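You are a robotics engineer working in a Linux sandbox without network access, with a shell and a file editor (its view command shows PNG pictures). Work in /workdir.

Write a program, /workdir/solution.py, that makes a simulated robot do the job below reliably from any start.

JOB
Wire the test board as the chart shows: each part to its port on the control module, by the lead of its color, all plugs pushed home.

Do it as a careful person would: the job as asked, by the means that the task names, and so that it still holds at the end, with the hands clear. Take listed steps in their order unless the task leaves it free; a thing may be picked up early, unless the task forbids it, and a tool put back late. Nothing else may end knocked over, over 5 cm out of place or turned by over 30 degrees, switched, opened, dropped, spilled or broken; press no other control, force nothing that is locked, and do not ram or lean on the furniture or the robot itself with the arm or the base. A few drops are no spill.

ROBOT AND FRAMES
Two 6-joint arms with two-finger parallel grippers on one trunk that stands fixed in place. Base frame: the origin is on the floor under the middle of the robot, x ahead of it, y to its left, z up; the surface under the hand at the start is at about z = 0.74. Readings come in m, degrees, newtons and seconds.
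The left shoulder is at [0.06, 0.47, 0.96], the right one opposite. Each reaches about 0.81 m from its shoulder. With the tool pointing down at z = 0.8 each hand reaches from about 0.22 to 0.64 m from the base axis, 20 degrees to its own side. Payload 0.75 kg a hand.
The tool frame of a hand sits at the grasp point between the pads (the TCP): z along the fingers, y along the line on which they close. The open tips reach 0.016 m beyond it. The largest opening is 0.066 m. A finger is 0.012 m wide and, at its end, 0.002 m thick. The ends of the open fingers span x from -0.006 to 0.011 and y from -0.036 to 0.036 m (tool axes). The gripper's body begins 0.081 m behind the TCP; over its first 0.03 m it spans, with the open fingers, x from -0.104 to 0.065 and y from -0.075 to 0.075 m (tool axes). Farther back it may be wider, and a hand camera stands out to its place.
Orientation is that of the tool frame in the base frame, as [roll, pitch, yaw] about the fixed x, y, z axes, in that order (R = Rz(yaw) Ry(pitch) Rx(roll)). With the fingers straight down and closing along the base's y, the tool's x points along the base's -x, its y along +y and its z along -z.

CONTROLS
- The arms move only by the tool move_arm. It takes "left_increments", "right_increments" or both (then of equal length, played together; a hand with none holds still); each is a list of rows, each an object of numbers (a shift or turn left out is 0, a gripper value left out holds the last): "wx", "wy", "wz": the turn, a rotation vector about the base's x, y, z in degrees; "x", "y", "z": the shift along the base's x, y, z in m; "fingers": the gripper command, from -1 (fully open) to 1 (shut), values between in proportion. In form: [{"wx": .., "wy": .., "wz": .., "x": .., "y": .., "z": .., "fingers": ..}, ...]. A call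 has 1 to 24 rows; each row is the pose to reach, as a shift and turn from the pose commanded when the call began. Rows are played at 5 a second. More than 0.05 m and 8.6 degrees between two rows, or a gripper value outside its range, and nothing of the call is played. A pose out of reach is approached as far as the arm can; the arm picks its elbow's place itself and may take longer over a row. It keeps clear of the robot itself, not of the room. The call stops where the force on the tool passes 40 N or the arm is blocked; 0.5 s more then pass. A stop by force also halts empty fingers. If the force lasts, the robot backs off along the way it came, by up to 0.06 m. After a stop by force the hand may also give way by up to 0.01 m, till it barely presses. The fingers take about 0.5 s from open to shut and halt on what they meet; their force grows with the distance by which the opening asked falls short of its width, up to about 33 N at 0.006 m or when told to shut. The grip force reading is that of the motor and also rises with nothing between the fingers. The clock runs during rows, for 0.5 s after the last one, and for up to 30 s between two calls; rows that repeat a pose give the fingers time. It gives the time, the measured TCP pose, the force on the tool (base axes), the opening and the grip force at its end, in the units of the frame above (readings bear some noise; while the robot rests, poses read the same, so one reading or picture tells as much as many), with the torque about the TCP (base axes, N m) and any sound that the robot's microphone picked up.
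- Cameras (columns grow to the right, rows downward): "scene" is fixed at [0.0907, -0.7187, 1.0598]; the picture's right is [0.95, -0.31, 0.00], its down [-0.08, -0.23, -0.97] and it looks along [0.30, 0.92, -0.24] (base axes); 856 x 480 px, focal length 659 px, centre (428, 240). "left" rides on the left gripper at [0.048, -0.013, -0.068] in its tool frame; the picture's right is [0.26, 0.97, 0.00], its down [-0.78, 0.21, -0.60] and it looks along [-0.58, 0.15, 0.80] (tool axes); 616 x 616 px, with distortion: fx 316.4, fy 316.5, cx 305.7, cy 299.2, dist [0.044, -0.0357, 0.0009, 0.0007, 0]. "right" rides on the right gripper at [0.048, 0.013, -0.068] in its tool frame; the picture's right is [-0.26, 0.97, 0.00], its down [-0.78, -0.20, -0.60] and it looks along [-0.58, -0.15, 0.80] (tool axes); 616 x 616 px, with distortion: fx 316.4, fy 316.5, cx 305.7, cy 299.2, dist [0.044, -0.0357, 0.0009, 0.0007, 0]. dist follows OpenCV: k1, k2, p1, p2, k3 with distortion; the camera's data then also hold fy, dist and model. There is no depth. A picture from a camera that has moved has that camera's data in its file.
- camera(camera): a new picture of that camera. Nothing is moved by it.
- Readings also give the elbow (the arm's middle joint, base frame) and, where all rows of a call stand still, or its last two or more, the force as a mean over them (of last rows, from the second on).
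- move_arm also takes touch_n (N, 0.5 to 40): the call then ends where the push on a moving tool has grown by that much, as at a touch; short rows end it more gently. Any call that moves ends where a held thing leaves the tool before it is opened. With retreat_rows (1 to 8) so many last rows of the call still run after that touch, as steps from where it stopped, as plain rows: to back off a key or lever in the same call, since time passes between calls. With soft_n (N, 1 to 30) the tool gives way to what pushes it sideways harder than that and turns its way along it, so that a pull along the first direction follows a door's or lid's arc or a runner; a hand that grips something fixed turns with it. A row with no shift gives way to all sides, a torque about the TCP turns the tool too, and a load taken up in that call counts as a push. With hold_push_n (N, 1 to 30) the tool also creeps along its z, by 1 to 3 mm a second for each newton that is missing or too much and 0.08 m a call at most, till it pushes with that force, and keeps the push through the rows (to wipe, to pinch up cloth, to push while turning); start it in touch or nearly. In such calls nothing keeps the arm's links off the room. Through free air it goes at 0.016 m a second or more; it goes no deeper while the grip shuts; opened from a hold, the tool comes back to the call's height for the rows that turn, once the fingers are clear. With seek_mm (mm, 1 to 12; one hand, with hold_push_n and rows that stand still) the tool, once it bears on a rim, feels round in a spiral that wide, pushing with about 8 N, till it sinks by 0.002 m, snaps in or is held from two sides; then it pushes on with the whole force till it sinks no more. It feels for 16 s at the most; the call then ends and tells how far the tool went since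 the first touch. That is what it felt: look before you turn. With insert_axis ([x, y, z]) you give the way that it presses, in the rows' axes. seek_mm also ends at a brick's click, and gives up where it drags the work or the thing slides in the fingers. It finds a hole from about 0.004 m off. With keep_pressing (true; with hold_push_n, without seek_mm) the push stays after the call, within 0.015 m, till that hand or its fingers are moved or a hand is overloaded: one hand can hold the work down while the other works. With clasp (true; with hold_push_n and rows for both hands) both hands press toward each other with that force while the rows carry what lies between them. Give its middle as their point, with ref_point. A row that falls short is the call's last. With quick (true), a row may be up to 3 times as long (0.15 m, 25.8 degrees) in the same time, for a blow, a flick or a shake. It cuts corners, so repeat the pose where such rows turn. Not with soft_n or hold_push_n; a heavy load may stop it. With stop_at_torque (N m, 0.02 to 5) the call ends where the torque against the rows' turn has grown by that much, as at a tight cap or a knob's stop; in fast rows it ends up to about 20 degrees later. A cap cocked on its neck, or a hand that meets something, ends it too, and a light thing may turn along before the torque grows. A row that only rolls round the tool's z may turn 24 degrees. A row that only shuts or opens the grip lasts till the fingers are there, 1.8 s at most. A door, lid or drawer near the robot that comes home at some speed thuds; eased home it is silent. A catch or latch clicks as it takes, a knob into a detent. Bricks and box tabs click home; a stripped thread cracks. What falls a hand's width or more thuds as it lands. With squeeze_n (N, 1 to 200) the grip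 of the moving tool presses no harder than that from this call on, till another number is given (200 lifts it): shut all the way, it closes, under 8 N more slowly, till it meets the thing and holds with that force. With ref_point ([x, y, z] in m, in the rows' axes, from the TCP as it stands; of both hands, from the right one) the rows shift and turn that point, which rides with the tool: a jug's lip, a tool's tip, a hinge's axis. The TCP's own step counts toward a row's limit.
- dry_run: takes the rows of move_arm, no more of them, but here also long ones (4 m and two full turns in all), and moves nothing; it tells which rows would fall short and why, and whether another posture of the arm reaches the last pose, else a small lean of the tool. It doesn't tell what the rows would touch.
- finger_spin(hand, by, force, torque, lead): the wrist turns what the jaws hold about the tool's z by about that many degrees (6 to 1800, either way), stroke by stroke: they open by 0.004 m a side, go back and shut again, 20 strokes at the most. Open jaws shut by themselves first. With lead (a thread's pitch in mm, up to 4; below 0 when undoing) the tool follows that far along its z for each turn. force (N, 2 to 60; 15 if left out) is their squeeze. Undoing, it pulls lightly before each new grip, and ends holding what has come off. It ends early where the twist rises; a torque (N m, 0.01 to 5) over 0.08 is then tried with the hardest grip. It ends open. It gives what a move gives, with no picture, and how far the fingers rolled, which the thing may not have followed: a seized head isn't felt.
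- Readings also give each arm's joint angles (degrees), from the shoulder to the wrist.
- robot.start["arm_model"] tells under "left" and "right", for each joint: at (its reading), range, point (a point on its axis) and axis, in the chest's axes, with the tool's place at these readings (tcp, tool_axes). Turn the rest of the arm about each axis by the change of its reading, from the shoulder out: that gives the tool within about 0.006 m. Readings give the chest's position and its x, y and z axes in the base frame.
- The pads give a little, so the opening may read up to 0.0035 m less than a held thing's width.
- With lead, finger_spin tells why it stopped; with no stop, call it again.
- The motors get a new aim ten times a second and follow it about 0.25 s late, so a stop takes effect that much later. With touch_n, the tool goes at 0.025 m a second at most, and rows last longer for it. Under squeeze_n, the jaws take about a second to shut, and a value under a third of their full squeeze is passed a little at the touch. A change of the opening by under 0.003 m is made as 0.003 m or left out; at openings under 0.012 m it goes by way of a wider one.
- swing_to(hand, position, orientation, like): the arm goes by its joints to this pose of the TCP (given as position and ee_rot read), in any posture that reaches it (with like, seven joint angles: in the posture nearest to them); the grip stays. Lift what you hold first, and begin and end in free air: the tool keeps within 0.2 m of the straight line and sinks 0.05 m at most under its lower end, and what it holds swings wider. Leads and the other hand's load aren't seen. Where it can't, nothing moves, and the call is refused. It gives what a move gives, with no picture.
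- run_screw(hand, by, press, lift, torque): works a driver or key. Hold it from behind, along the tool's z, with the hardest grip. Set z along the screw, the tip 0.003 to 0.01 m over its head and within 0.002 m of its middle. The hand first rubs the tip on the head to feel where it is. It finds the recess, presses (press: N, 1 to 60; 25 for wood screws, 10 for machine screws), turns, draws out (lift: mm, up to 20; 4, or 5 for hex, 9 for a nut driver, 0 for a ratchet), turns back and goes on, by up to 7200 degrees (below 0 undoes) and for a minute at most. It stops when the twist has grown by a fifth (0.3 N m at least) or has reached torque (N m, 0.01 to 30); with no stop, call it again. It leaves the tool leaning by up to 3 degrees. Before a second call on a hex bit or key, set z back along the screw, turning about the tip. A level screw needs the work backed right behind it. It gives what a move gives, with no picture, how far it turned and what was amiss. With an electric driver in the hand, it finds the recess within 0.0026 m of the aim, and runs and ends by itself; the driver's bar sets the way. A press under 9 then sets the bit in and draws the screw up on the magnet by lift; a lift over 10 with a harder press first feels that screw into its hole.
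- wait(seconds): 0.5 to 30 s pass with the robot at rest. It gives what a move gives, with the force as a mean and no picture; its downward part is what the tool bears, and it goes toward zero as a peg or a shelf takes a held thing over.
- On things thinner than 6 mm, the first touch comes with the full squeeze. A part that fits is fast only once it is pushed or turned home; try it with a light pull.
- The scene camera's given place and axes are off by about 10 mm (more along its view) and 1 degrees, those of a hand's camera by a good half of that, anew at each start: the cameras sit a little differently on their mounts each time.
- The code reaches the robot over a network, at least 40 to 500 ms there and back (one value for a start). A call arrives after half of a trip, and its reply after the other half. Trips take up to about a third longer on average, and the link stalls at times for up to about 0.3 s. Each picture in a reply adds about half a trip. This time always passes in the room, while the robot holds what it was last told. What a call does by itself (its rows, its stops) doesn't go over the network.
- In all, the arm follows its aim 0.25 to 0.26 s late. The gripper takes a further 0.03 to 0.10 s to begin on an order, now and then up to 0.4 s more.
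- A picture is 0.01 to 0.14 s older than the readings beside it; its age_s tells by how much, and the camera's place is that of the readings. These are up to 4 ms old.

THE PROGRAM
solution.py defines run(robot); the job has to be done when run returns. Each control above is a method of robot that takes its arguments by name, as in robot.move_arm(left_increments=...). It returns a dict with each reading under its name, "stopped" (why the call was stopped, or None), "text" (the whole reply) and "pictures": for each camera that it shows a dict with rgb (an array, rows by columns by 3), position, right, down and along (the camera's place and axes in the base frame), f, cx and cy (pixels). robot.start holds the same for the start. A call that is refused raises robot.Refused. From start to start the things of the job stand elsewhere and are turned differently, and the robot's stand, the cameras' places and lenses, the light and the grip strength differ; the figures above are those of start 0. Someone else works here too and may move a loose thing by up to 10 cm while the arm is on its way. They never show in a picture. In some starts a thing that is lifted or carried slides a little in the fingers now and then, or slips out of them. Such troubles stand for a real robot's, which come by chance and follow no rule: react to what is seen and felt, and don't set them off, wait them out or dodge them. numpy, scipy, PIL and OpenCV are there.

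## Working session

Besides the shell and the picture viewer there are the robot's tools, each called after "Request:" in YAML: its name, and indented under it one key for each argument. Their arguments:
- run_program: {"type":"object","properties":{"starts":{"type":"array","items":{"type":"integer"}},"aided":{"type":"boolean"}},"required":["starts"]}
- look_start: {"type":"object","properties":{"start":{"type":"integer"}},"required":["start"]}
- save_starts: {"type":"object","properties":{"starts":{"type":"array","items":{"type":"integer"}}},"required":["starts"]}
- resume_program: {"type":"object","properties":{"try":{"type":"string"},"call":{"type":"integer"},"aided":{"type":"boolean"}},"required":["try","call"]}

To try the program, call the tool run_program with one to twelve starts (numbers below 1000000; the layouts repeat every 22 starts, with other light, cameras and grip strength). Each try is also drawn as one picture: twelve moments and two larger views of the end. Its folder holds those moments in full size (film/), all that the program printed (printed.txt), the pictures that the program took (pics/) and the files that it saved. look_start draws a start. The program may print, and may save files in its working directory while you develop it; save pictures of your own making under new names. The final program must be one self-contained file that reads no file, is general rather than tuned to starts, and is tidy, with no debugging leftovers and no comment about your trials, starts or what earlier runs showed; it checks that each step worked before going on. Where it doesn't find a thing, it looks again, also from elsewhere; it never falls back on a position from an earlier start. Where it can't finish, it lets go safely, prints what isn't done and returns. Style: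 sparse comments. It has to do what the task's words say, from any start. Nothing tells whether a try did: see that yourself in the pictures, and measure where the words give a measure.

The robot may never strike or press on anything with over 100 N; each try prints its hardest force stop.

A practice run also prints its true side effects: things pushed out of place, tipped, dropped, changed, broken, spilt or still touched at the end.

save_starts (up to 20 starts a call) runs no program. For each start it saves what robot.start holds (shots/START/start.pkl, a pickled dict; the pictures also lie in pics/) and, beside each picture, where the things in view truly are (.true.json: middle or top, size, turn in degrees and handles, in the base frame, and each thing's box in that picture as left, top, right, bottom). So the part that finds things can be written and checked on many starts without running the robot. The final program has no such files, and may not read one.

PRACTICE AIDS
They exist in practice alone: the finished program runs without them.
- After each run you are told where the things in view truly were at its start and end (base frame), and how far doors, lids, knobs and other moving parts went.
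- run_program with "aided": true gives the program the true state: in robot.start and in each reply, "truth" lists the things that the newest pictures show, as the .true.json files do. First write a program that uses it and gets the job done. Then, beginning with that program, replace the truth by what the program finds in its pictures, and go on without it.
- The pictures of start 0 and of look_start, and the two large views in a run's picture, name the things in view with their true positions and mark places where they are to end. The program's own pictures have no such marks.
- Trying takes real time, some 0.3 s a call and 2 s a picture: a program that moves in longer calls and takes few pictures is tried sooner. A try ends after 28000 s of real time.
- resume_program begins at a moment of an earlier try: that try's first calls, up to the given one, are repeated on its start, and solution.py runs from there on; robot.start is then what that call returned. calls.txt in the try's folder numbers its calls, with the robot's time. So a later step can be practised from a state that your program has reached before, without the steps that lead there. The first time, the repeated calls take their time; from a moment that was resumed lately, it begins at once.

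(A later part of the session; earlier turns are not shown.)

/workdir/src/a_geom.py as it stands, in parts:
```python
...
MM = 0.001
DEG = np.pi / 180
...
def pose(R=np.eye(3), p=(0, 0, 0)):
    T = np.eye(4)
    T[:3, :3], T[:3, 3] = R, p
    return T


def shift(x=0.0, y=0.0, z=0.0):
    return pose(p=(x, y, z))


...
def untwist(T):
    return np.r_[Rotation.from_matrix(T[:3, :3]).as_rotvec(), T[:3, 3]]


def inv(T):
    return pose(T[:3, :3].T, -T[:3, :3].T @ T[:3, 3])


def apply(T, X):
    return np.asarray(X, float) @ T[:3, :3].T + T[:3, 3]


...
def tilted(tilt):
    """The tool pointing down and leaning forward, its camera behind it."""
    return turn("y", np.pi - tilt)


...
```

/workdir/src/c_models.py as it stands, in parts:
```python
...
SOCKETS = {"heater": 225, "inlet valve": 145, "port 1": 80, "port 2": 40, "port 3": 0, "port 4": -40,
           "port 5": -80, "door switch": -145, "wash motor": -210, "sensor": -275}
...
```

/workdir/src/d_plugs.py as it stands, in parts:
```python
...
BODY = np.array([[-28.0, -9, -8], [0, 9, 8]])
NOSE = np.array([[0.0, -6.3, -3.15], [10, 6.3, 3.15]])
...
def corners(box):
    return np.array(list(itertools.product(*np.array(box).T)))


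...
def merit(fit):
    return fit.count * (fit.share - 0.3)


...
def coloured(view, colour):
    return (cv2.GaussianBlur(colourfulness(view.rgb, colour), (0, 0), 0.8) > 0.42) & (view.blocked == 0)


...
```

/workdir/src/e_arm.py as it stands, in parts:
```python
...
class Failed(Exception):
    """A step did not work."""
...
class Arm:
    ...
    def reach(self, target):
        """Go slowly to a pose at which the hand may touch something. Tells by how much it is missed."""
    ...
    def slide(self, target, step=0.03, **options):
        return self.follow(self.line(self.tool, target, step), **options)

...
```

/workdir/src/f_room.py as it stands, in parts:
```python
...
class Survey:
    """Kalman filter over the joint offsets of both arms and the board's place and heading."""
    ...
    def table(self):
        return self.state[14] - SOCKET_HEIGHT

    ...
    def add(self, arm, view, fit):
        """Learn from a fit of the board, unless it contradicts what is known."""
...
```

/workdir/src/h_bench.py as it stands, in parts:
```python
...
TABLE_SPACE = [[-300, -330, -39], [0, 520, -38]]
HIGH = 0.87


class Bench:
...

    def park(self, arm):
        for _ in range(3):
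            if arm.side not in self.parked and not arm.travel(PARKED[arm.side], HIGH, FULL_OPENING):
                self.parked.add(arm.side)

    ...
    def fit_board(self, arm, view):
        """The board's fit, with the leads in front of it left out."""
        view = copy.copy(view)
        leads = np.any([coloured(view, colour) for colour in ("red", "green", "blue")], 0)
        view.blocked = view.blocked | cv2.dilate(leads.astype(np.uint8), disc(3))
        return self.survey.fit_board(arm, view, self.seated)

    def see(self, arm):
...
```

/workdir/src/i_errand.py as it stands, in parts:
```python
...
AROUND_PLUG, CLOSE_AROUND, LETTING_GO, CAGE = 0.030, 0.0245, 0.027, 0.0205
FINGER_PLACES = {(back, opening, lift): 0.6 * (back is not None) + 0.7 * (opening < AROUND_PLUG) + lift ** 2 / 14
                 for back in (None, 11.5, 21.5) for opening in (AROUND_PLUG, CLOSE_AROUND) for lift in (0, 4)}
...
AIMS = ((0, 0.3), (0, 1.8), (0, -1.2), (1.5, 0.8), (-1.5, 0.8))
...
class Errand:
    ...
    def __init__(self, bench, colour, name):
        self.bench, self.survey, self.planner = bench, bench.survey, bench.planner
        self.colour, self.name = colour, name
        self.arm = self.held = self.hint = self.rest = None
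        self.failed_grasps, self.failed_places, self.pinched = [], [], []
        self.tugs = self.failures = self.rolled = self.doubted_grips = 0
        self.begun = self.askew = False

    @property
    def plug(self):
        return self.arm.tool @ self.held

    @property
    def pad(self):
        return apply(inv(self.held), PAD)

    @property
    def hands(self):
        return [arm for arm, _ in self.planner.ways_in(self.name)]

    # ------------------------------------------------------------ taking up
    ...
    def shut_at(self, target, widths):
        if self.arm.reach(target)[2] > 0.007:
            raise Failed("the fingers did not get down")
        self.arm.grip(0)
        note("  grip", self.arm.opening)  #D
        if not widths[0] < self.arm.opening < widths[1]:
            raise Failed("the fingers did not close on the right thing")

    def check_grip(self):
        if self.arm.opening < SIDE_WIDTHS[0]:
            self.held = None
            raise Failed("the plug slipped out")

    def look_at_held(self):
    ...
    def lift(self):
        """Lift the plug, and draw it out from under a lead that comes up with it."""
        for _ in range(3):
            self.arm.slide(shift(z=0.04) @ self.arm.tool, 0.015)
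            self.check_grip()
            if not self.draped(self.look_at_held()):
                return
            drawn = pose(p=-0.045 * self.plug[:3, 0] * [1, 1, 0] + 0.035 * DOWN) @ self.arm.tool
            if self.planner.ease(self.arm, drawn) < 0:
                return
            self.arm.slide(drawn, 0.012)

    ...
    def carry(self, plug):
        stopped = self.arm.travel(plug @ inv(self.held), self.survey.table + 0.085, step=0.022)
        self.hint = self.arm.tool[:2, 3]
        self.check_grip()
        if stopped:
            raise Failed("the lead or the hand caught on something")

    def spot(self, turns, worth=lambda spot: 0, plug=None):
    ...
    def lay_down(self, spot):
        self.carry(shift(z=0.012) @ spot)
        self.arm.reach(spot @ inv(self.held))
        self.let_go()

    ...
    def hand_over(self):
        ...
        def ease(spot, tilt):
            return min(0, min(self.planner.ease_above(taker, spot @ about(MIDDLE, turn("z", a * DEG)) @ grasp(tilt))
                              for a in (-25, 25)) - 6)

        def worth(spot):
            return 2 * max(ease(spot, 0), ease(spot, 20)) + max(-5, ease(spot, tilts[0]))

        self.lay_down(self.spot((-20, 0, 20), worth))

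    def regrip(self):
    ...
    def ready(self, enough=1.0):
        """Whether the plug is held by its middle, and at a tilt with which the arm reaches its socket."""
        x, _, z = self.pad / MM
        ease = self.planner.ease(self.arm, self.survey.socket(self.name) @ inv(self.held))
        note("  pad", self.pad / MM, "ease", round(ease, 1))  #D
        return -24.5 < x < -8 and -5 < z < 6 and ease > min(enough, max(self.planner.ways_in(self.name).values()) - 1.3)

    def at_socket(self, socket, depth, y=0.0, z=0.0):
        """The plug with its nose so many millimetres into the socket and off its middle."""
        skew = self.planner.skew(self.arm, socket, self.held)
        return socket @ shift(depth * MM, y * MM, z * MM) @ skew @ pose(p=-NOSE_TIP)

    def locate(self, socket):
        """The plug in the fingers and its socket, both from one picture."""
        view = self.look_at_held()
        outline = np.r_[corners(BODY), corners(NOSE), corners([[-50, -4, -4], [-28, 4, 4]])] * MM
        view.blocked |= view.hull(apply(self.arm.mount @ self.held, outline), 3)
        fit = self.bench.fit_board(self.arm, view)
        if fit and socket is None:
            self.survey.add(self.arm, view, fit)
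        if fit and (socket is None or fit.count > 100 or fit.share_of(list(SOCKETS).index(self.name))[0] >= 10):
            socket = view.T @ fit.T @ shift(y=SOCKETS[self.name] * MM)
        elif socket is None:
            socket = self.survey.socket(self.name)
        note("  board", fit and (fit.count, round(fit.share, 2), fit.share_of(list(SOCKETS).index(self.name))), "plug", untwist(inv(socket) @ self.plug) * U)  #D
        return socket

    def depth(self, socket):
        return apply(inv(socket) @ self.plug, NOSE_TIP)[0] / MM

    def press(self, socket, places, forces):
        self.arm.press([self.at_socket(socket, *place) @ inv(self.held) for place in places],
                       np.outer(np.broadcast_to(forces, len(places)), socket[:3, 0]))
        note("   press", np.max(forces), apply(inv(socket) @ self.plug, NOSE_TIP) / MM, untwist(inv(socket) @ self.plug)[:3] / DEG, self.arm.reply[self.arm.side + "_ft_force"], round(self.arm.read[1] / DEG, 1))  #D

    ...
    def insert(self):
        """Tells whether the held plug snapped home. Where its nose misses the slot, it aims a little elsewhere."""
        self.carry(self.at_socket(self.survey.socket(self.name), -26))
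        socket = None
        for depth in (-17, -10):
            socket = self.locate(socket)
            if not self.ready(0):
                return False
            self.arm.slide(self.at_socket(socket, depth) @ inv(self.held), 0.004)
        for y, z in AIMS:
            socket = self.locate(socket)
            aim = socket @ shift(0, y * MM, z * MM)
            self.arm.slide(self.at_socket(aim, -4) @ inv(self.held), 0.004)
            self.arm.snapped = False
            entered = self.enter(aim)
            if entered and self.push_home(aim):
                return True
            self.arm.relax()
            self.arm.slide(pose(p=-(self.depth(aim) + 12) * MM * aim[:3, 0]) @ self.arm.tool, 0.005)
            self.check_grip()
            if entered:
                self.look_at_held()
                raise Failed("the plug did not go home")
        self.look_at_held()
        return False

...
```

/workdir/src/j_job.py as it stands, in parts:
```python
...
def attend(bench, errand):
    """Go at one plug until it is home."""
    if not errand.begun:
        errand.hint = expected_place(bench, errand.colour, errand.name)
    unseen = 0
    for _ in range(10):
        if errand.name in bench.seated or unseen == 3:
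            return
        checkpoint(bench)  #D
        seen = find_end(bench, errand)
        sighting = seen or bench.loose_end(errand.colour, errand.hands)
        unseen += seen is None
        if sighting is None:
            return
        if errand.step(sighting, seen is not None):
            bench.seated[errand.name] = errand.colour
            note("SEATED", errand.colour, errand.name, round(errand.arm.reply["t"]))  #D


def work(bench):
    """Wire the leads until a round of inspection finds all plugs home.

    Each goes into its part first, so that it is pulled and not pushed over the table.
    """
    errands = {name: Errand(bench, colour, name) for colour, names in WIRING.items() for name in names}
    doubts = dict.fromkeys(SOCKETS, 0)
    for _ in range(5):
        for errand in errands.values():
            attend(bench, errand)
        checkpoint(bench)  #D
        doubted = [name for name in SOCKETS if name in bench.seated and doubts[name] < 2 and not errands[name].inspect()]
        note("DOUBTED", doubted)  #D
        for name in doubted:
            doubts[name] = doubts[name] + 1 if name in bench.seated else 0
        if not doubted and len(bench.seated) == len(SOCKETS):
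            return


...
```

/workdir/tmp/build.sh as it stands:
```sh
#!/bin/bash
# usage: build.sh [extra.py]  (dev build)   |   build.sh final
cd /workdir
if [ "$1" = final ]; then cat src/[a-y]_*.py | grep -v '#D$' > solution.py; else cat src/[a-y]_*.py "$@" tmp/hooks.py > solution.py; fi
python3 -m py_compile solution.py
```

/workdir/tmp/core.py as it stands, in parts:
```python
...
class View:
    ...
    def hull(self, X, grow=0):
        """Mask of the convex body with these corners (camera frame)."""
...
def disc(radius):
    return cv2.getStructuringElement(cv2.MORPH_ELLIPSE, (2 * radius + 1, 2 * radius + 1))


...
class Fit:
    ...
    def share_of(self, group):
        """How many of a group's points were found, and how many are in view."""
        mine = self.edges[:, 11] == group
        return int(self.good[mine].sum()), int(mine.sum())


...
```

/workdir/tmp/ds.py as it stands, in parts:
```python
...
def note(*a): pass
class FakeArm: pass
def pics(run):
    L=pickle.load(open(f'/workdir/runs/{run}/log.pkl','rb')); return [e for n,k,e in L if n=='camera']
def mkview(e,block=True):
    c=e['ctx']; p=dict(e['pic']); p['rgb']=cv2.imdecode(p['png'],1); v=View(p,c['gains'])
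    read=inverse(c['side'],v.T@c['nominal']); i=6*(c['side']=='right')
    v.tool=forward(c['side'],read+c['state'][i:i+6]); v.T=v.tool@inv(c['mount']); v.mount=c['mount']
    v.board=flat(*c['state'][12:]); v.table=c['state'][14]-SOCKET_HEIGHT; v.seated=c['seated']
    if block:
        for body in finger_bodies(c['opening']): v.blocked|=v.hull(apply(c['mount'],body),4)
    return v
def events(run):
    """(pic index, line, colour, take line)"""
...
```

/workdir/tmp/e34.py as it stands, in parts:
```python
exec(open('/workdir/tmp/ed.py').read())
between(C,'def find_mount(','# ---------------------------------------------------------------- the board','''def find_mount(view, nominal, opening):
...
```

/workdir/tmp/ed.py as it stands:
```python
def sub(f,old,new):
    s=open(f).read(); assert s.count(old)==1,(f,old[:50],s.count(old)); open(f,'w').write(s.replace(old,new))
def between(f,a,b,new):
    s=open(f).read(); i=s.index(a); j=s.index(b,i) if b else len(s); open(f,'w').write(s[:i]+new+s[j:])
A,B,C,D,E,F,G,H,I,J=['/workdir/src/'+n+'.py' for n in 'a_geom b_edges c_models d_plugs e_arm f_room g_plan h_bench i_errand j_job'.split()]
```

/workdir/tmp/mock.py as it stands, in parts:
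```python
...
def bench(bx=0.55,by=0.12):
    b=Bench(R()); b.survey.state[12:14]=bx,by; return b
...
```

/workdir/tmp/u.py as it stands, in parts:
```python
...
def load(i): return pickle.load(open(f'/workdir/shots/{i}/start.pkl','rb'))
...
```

View /workdir/tmp/v.png

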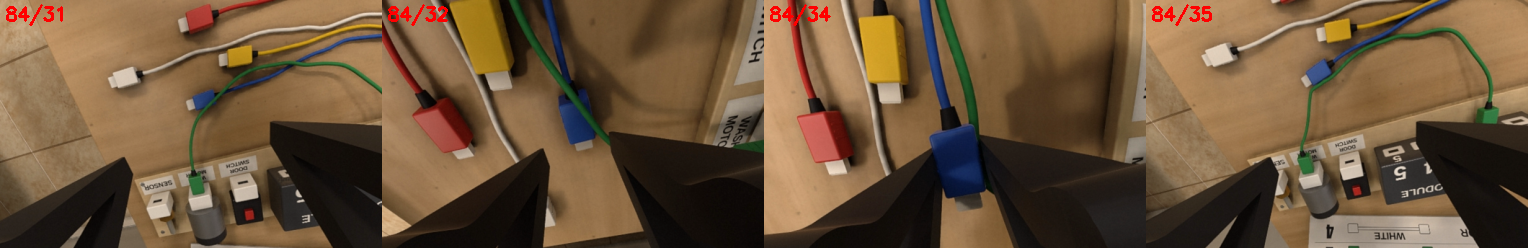

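```bash
cd /workdir && cat > tmp/e35.py <<'EOF'
exec(open('/workdir/tmp/ed.py').read())
sub(H,'''        return self.survey.fit_board(arm, view, self.seated)
''','''        fit = self.survey.fit_board(arm, view, self.seated)
        if fit is None or fit.share < 0.78:
            wider = self.survey.fit_board(arm, view, self.seated, 28)
            if wider and (fit is None or merit(wider) > 1.2 * merit(fit)):
                return wider
        return fit
''')
sub(H,'''    def park(self, arm):''','''    @property
    def out_of_time(self):
        return max(arm.reply["t"] for arm in self.arms.values()) > PATIENCE

    def park(self, arm):''')
sub(H,'HIGH = 0.87\n','HIGH = 0.87\nPATIENCE = 4000\n')
sub(J,'if errand.name in bench.seated or unseen == 3:','if errand.name in bench.seated or unseen == 3 or bench.out_of_time:')
sub(J,'if not doubted and len(bench.seated) == len(SOCKETS):','if not doubted and (len(bench.seated) == len(SOCKETS) or bench.out_of_time):')
sub(I,'0.7 * (opening < AROUND_PLUG)','1.4 * (opening < AROUND_PLUG)')
sub(I,'''        if self.arm.reach(target)[2] > 0.007:
            raise Failed("the fingers did not get down")
''','''        short = self.arm.reach(target)[2]
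        if short > 0.007:
            raise Failed("the fingers did not get down")
        if short > 0.003:  # The fingers can't shut while they lean on the table.
            self.arm.press([shift(z=short - 0.0015) @ target], np.zeros((1, 3)))
''')
sub(I,'''            return 2 * max(ease(spot, 0), ease(spot, 20)) + max(-5, ease(spot, tilts[0]))

        self.lay_down(self.spot((-20, 0, 20), worth))
''','''            return 2 * self.handed * max(ease(spot, 0), ease(spot, 20)) + max(-5, ease(spot, tilts[0]))

        self.handed += 1
        self.lay_down(self.spot((-20, 0, 20) if self.handed == 1 else (-40, -20, 0, 20, 40), worth))
''')
sub(I,'self.tugs = self.failures = self.rolled = self.doubted_grips = 0','self.tugs = self.failures = self.rolled = self.handed = self.doubted_grips = 0')
between(I,'    def locate(self, socket):','    def depth(self','''    def locate(self, socket=None):
        """The plug in the fingers and its socket, both from one picture. An unseen socket stays where it was."""
        view = self.look_at_held()
        outline = np.r_[corners(BODY), corners(NOSE), corners([[-50, -4, -4], [-28, 4, 4]])] * MM
        view.blocked |= view.hull(apply(self.arm.mount @ self.held, outline), 3)
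        fit = self.bench.fit_board(self.arm, view)
        if fit and socket is None:
            self.survey.add(self.arm, view, fit)
        if fit and (socket is None or fit.count > 100 or fit.share_of(list(SOCKETS).index(self.name))[0] >= 10):
            socket = view.T @ fit.T @ shift(y=SOCKETS[self.name] * MM)
        note("  board", fit and (fit.count, round(fit.share, 2), fit.share_of(list(SOCKETS).index(self.name))), "plug", socket is None or untwist(inv(socket) @ self.plug) * U)  #D
        return socket

    def approach(self):
        """Carry the plug before its socket, and give the socket's pose as it is seen from there."""
        for depth, height in ((-26, 0), (-45, 10), (-70, 25)):
            self.carry(self.at_socket(self.survey.socket(self.name), depth, z=height))
            socket = self.locate()
            if socket is not None:
                return socket
        raise Failed("the socket was not seen")

''')
sub(I,'''        self.carry(self.at_socket(self.survey.socket(self.name), -26))
        socket = None
        for depth in (-17, -10):
            socket = self.locate(socket)
            if not self.ready(0):
                return False
            self.arm.slide(self.at_socket(socket, depth) @ inv(self.held), 0.004)
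        for y, z in AIMS:
            socket = self.locate(socket)
            aim = socket''','''        socket = self.approach()
        for depth in (-17, -10):
            if not self.ready(0):
                return False
            self.arm.slide(self.at_socket(socket, depth) @ inv(self.held), 0.004)
            socket = self.locate(socket)
        for y, z in AIMS:
            aim = socket''')
sub(I,'''            self.check_grip()
            if entered:
                self.look_at_held()
                raise Failed("the plug did not go home")
        self.look_at_held()
        return False
''','''            self.check_grip()
            socket = self.locate(socket)
            if entered:
                raise Failed("the plug did not go home")
        return False
''')
EOF
python3 tmp/e35.py && tmp/build.sh && sed -n '/def push_home/,/def inspect/p' src/i_errand.py; python3 - <<'EOF'
import pickle
print(list(pickle.load(open('/workdir/shots/81/start.pkl','rb')).keys()))
EOF
for r in 020_start23 020_start32 026_start68 026_start87; do grep -B3 -A8 "board None" runs/$r/trace.txt | grep -E "board|pic" | cut -c1-120; echo; done
```

```text
    def push_home(self, socket):
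        """Push harder and harder until the plug snaps in, and then on to the bottom."""
        for force in (16, 22, 26, 28, 31):
            if not self.arm.snapped:
                self.stir(socket, min(10.5, self.depth(socket) + 3), 0.6, force, 6)
        if self.arm.snapped:
            self.stir(socket, 10.5, 0.3, 18, 5)
        return self.arm.snapped

    def insert(self):
        """Tells whether the held plug snapped home. Where its nose misses the slot, it aims a little elsewhere."""
        socket = self.approach()
        for depth in (-17, -10):
            if not self.ready(0):
                return False
            self.arm.slide(self.at_socket(socket, depth) @ inv(self.held), 0.004)
            socket = self.locate(socket)
        for y, z in AIMS:
            aim = socket @ shift(0, y * MM, z * MM)
            self.arm.slide(self.at_socket(aim, -4) @ inv(self.held), 0.004)
            self.arm.snapped = False
            entered = self.enter(aim)
            if entered and self.push_home(aim):
                return True
            self.arm.relax()
            self.arm.slide(pose(p=-(self.depth(aim) + 12) * MM * aim[:3, 0]) @ self.arm.tool, 0.005)
            self.check_grip()
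            socket = self.locate(socket)
            if entered:
                raise Failed("the plug did not go home")
        return False

    def inspect(self):
['stopped', 'text', 't', 'left_position', 'left_ee_rot', 'left_ft_force', 'left_ft_torque', 'left_opening', 'left_finger_force', 'left_joint angles', 'left_elbow', 'right_position', 'right_ee_rot', 'right_ft_force', 'right_ft_torque', 'right_opening', 'right_finger_force', 'right_joint angles', 'right_elbow', 'chest position', 'chest axes', 'pictures', 'arm_model']
      [call 65 pic 16 right]
  board None plug [ -0.2   0.3  -0.7 -34.9  -1.4   1.5]
      [call 67 pic 17 right]
  board (68, 0.68, (20, 30)) plug [  0.3   0.    0.4 -29.    2.3  -1.7]
      [call 69 pic 18 right]
  board (67, 0.8, (15, 15)) plug [  0.1  -0.1   0.6 -20.4  -0.4  -0.1]

      [call 362 pic 92 left]
  board None plug [  0.    0.4  -0.1 -34.9  -0.4  -0.2]
      [call 364 pic 93 left]
  board (51, 0.67, (20, 30)) plug [  0.2   0.3  -0.1 -27.8  -1.3  -0.4]
      [call 366 pic 94 left]
  board (69, 0.83, (16, 18)) plug [ -0.2   0.1  -0.4 -20.2   0.1  -0. ]

      [call 213 pic 57 left]
  board None plug [  0.2   0.1   0.3 -39.2   1.4  -2.7]
      [call 215 pic 58 left]
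  board (73, 0.77, (16, 27)) plug [ -0.4   0.2  -0.4 -25.   -1.2   0.7]
      [call 217 pic 59 left]
  board (81, 0.93, (19, 19)) plug [  0.1  -0.1  -0.1 -19.8   0.8  -0.5]

      [call 142 pic 38 left]
  board None plug [ -0.7   2.5   0.3 -38.4   0.9  -3.6]
      [call 144 pic 39 left]
  board (196, 0.7, (20, 30)) plug [ -0.4  -0.3   0.  -24.8  -1.8   1.1]
      [call 146 pic 40 left]
  board (198, 0.69, (21, 30)) plug [  0.1  -0.2  -0.  -21.1   0.3  -1.4]
```

```bash
cd /workdir && sed -i 's/for depth, height in ((-26, 0), (-45, 10), (-70, 25)):/for depth, height in ((-26, 0), (-18, 0), (-60, 20)):/' src/i_errand.py && tmp/build.sh && cat > tmp/wb.py <<'EOF'
import sys,glob
from multiprocessing import Pool
exec(open('/workdir/tmp/ds.py').read())
exec(''.join(l for f in 'e_arm f_room'.split() for l in open(f'/workdir/src/{f}.py')))
np.set_printoptions(suppress=True,precision=1,linewidth=200)
def job(run):
    P=pics(run); out=[]; n=0
    name={}
    for pic,l,take in events(run):
        if take and l.startswith('board'): name[pic]=(take.split(' for ')[1],l)
    for i,e in enumerate(P):
        c=e['ctx']
        if not ('locate' in c['caller'] or 'see' in c['caller']) : continue
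        if i in name:
            m=re.search(r'board \((\d+), ([\d.]+)',name[i][1])
            if m and float(m[2])>=0.8: continue
        v=mkview(e); arm=FakeArm(); arm.mount=c['mount']; arm.side=c['side']
        S=Survey([arm,arm]); S.state=c['state'].copy()
        if 'locate' in c['caller']:
            T=c['mount']@inv(shift(-16*MM,0,0)@tilted(25*DEG)@pose(p=-np.array([3.7,0,11.5])*MM))
            v.blocked|=v.hull(apply(T,np.r_[corners(BODY),corners(NOSE),corners([[-50,-4,-4],[-28,4,4]])]*MM),3)
        leads=np.any([coloured(v,k) for k in ('red','green','blue')],0); v.blocked|=cv2.dilate(leads.astype(np.uint8),disc(3))
        a=S.fit_board(arm,v,c['seated']); n+=1
        if a is None or a.share<0.78:
            b=S.fit_board(arm,v,c['seated'],28)
            if b and (a is None or merit(b)>1.2*merit(a)):
                d=lambda f: f and (f.count,round(f.share,2),(inv(v.board)@v.T@f.T@shift(y=SOCKETS[name[i][0]]*MM if i in name else 0))[:3,3]*1e3-[0,SOCKETS[name[i][0]] if i in name else 0,0])
                out.append(f'{run}:{i} {c["caller"][-2]} {d(a)} -> {d(b)}')
    return out,n
if __name__=='__main__':
    runs=[f.split('/')[-2] for f in sorted(glob.glob('/workdir/runs/02[26]_*/trace.txt')) if 'start81' not in f]
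    with Pool(2) as p:
        for out,n in p.imap(job,runs): print(n,*out,sep='\n',flush=True)
EOF
time python3 tmp/wb.py
```

```text
28
022_start24:99 see (110, 0.75, array([0.5, 0.6, 0.4])) -> (132, 0.95, array([0.5, 0.7, 0.1]))
173
022_start27:95 see (88, 0.76, array([-0.4,  0.1,  0.4])) -> (109, 0.97, array([-1.1,  0.1,  1.1]))
022_start27:103 see (114, 0.75, array([ 0.3, -0.1, -0.8])) -> (133, 0.89, array([ 0.6, -0.1, -1.8]))
022_start27:112 see (75, 0.75, array([ 0.6, -1.6,  3.1])) -> (79, 0.86, array([-0.4, -1.5,  5.8]))
022_start27:126 see (87, 0.76, array([-0.9,  0.3,  0.4])) -> (108, 0.97, array([-1.6,  0.3,  1.1]))
022_start27:134 see (106, 0.7, array([ 0.4, -0.4, -1.1])) -> (130, 0.85, array([ 0.9, -0.5, -2.5]))
022_start27:157 see (88, 0.76, array([-1.5,  0.1,  0.3])) -> (102, 0.9, array([-2.1,  0.1,  0.9]))
022_start27:165 see (106, 0.71, array([ 0.5, -0.1, -0.9])) -> (129, 0.87, array([ 1. , -0.2, -2.2]))
022_start27:174 see (78, 0.74, array([ 0.7, -0.9,  1.7])) -> (86, 0.8, array([ 0.8, -1.1,  0.9]))
022_start27:188 see (89, 0.76, array([-1.3,  0.6,  0.5])) -> (96, 0.83, array([-1.6,  0.6,  0.7]))
022_start27:196 see (107, 0.75, array([ 0.4, -0.1, -1. ])) -> (133, 0.94, array([ 0.5, -0.1, -1.7]))
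022_start27:216 see (75, 0.76, array([ 0.3, -0.6,  1. ])) -> (82, 0.84, array([ 0.4, -0.7,  0.2]))
022_start27:227 see (107, 0.71, array([ 0.3, -0.2, -1.2])) -> (126, 0.84, array([ 0.9, -0.3, -2.7]))
29
32
022_start37:103 see (136, 0.76, array([-0.9,  1.8,  1.1])) -> (146, 0.83, array([-1. ,  1.8,  1.1]))
022_start37:104 see (103, 0.71, array([-0.4,  1.1,  1.3])) -> (127, 0.88, array([0.1, 1. , 0.1]))
33
022_start38:62 look_at_held (131, 0.71, array([0.1, 0.4, 0.4])) -> (139, 0.77, array([-0.2,  0.3,  0.6]))
022_start38:75 look_at_held (141, 0.65, array([ 0.3,  0.8, -0. ])) -> (149, 0.7, array([0. , 0.7, 0.1]))
022_start38:107 see (106, 0.75, array([1.2, 0.3, 0.1])) -> (121, 0.88, array([ 1.2,  0.4, -0.2]))
30
34
022_start45:93 see (92, 0.77, array([ 1.8, -1.4,  1.7])) -> (105, 0.89, array([ 1.3, -1.4,  2.1]))
43
022_start51:6 see None -> (159, 0.98, array([ -8.2, -18.6,  13.2]))
39
022_start53:74 look_at_held (107, 0.68, array([ 0.3, -0.3,  0.2])) -> (114, 0.73, array([-0.5, -0.5,  0.9]))
022_start53:99 see (108, 0.73, array([-0.1,  1.2,  0.9])) -> (135, 0.94, array([-0.4,  1.1,  1.2]))
35
022_start54:98 see (89, 0.76, array([ 2.4, -1.4,  1.5])) -> (100, 0.88, array([ 1.9, -1.4,  1.9]))
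022_start54:107 see (107, 0.71, array([ 1.2,  0.8, -0. ])) -> (120, 0.82, array([ 1.2,  0.9, -0.3]))
37
022_start62:12 look_at_held (88, 0.75, array([-0.2, -0.8,  0.2])) -> (97, 0.83, array([-0.4, -0.7,  0.3]))
022_start62:13 look_at_held (104, 0.78, array([-0.1,  0. ,  0.1])) -> (113, 0.85, array([-0.3,  0.1,  0.3]))
022_start62:108 see (88, 0.76, array([ 1.6, -1. ,  1.6])) -> (101, 0.89, array([ 0.8, -1. ,  2.5]))
022_start62:116 see (127, 0.72, array([0.1, 1.2, 0.7])) -> (153, 0.88, array([-1.5,  0.9,  3.5]))
022_start62:117 see (103, 0.73, array([0.3, 0.9, 0.2])) -> (113, 0.79, array([ 0.2,  1. , -0.1]))
26
022_start65:89 see (85, 0.74, array([ 2.9, -2.2,  3. ])) -> (100, 0.91, array([ 2.6, -2.2,  3.2]))
022_start65:98 see (109, 0.72, array([0.5, 0.4, 0.1])) -> (135, 0.94, array([0.2, 0.4, 0. ]))
38
026_start66:14 look_at_held None -> (57, 0.77, array([5. , 3.1, 7.1]))
026_start66:15 look_at_held None -> (67, 0.73, array([4.5, 3.4, 7.6]))
026_start66:16 look_at_held None -> (72, 0.73, array([4.9, 3.5, 7.4]))
026_start66:101 see (92, 0.78, array([ 1.6, -1.6,  1.9])) -> (101, 0.88, array([ 1.2, -1.6,  2.2]))
026_start66:110 see (94, 0.7, array([0.5, 0.7, 0.5])) -> (104, 0.79, array([0.6, 0.7, 0.2]))
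28
026_start67:16 look_at_held (110, 0.75, array([ 1.4, -1.8,  0.4])) -> (123, 0.89, array([ 1.2, -1.8,  0.5]))
026_start67:104 see (114, 0.75, array([1.3, 0.9, 1.2])) -> (133, 0.89, array([1.6, 1. , 0.2]))
32
29
026_start71:97 see (104, 0.71, array([ 0.3,  0.5, -0.5])) -> (125, 0.87, array([ 0.6,  0.5, -1.2]))
42
026_start75:108 see (84, 0.7, array([0.3, 1.1, 0.3])) -> (95, 0.81, array([ 0.6,  1.1, -0.4]))
33
026_start76:103 see (134, 0.74, array([0.8, 0.5, 0.1])) -> (144, 0.83, array([0.6, 0.6, 0.2]))
026_start76:104 see (98, 0.68, array([1.7, 1. , 0.2])) -> (118, 0.85, array([ 2.1,  0.8, -1. ]))
29
026_start80:93 see (86, 0.74, array([ 2.8, -4.2,  5.7])) -> (101, 0.92, array([ 1. , -3.7,  8.7]))
31
026_start82:113 see (113, 0.78, array([1. , 0.8, 1. ])) -> (133, 0.94, array([0.4, 0.7, 1.7]))
37
026_start84:12 look_at_held (98, 0.75, array([ 0.4, -0. ,  1. ])) -> (110, 0.89, array([-0.2,  0. ,  1.6]))
026_start84:71 look_at_held (69, 0.77, array([ 0.3, -0.9,  0.7])) -> (77, 0.84, array([-0.3, -0.9,  1.1]))
026_start84:117 see (84, 0.76, array([ 1.1, -1.9,  1.2])) -> (93, 0.84, array([ 0.5, -1.8,  2.1]))
026_start84:125 see (128, 0.72, array([0.7, 1.2, 1.2])) -> (138, 0.8, array([0.6, 1.2, 1.1]))
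026_start84:126 see (106, 0.72, array([ 1. ,  0.8, -0.1])) -> (129, 0.91, array([ 0.8,  0.8, -0.1]))
37
45
026_start87:92 see (95, 0.75, array([ 1.4, -2.4,  3.1])) -> (107, 0.87, array([ 1.3, -2.4,  3. ]))
real	0m52.411s
user	1m32.058s
sys	0m1.648s
```

```bash
cd /workdir && tmp/build.sh final && grep -nE "note\(|checkpoint|show\(|\bU\b" solution.py; tmp/build.sh
```

```text
(no output)
```

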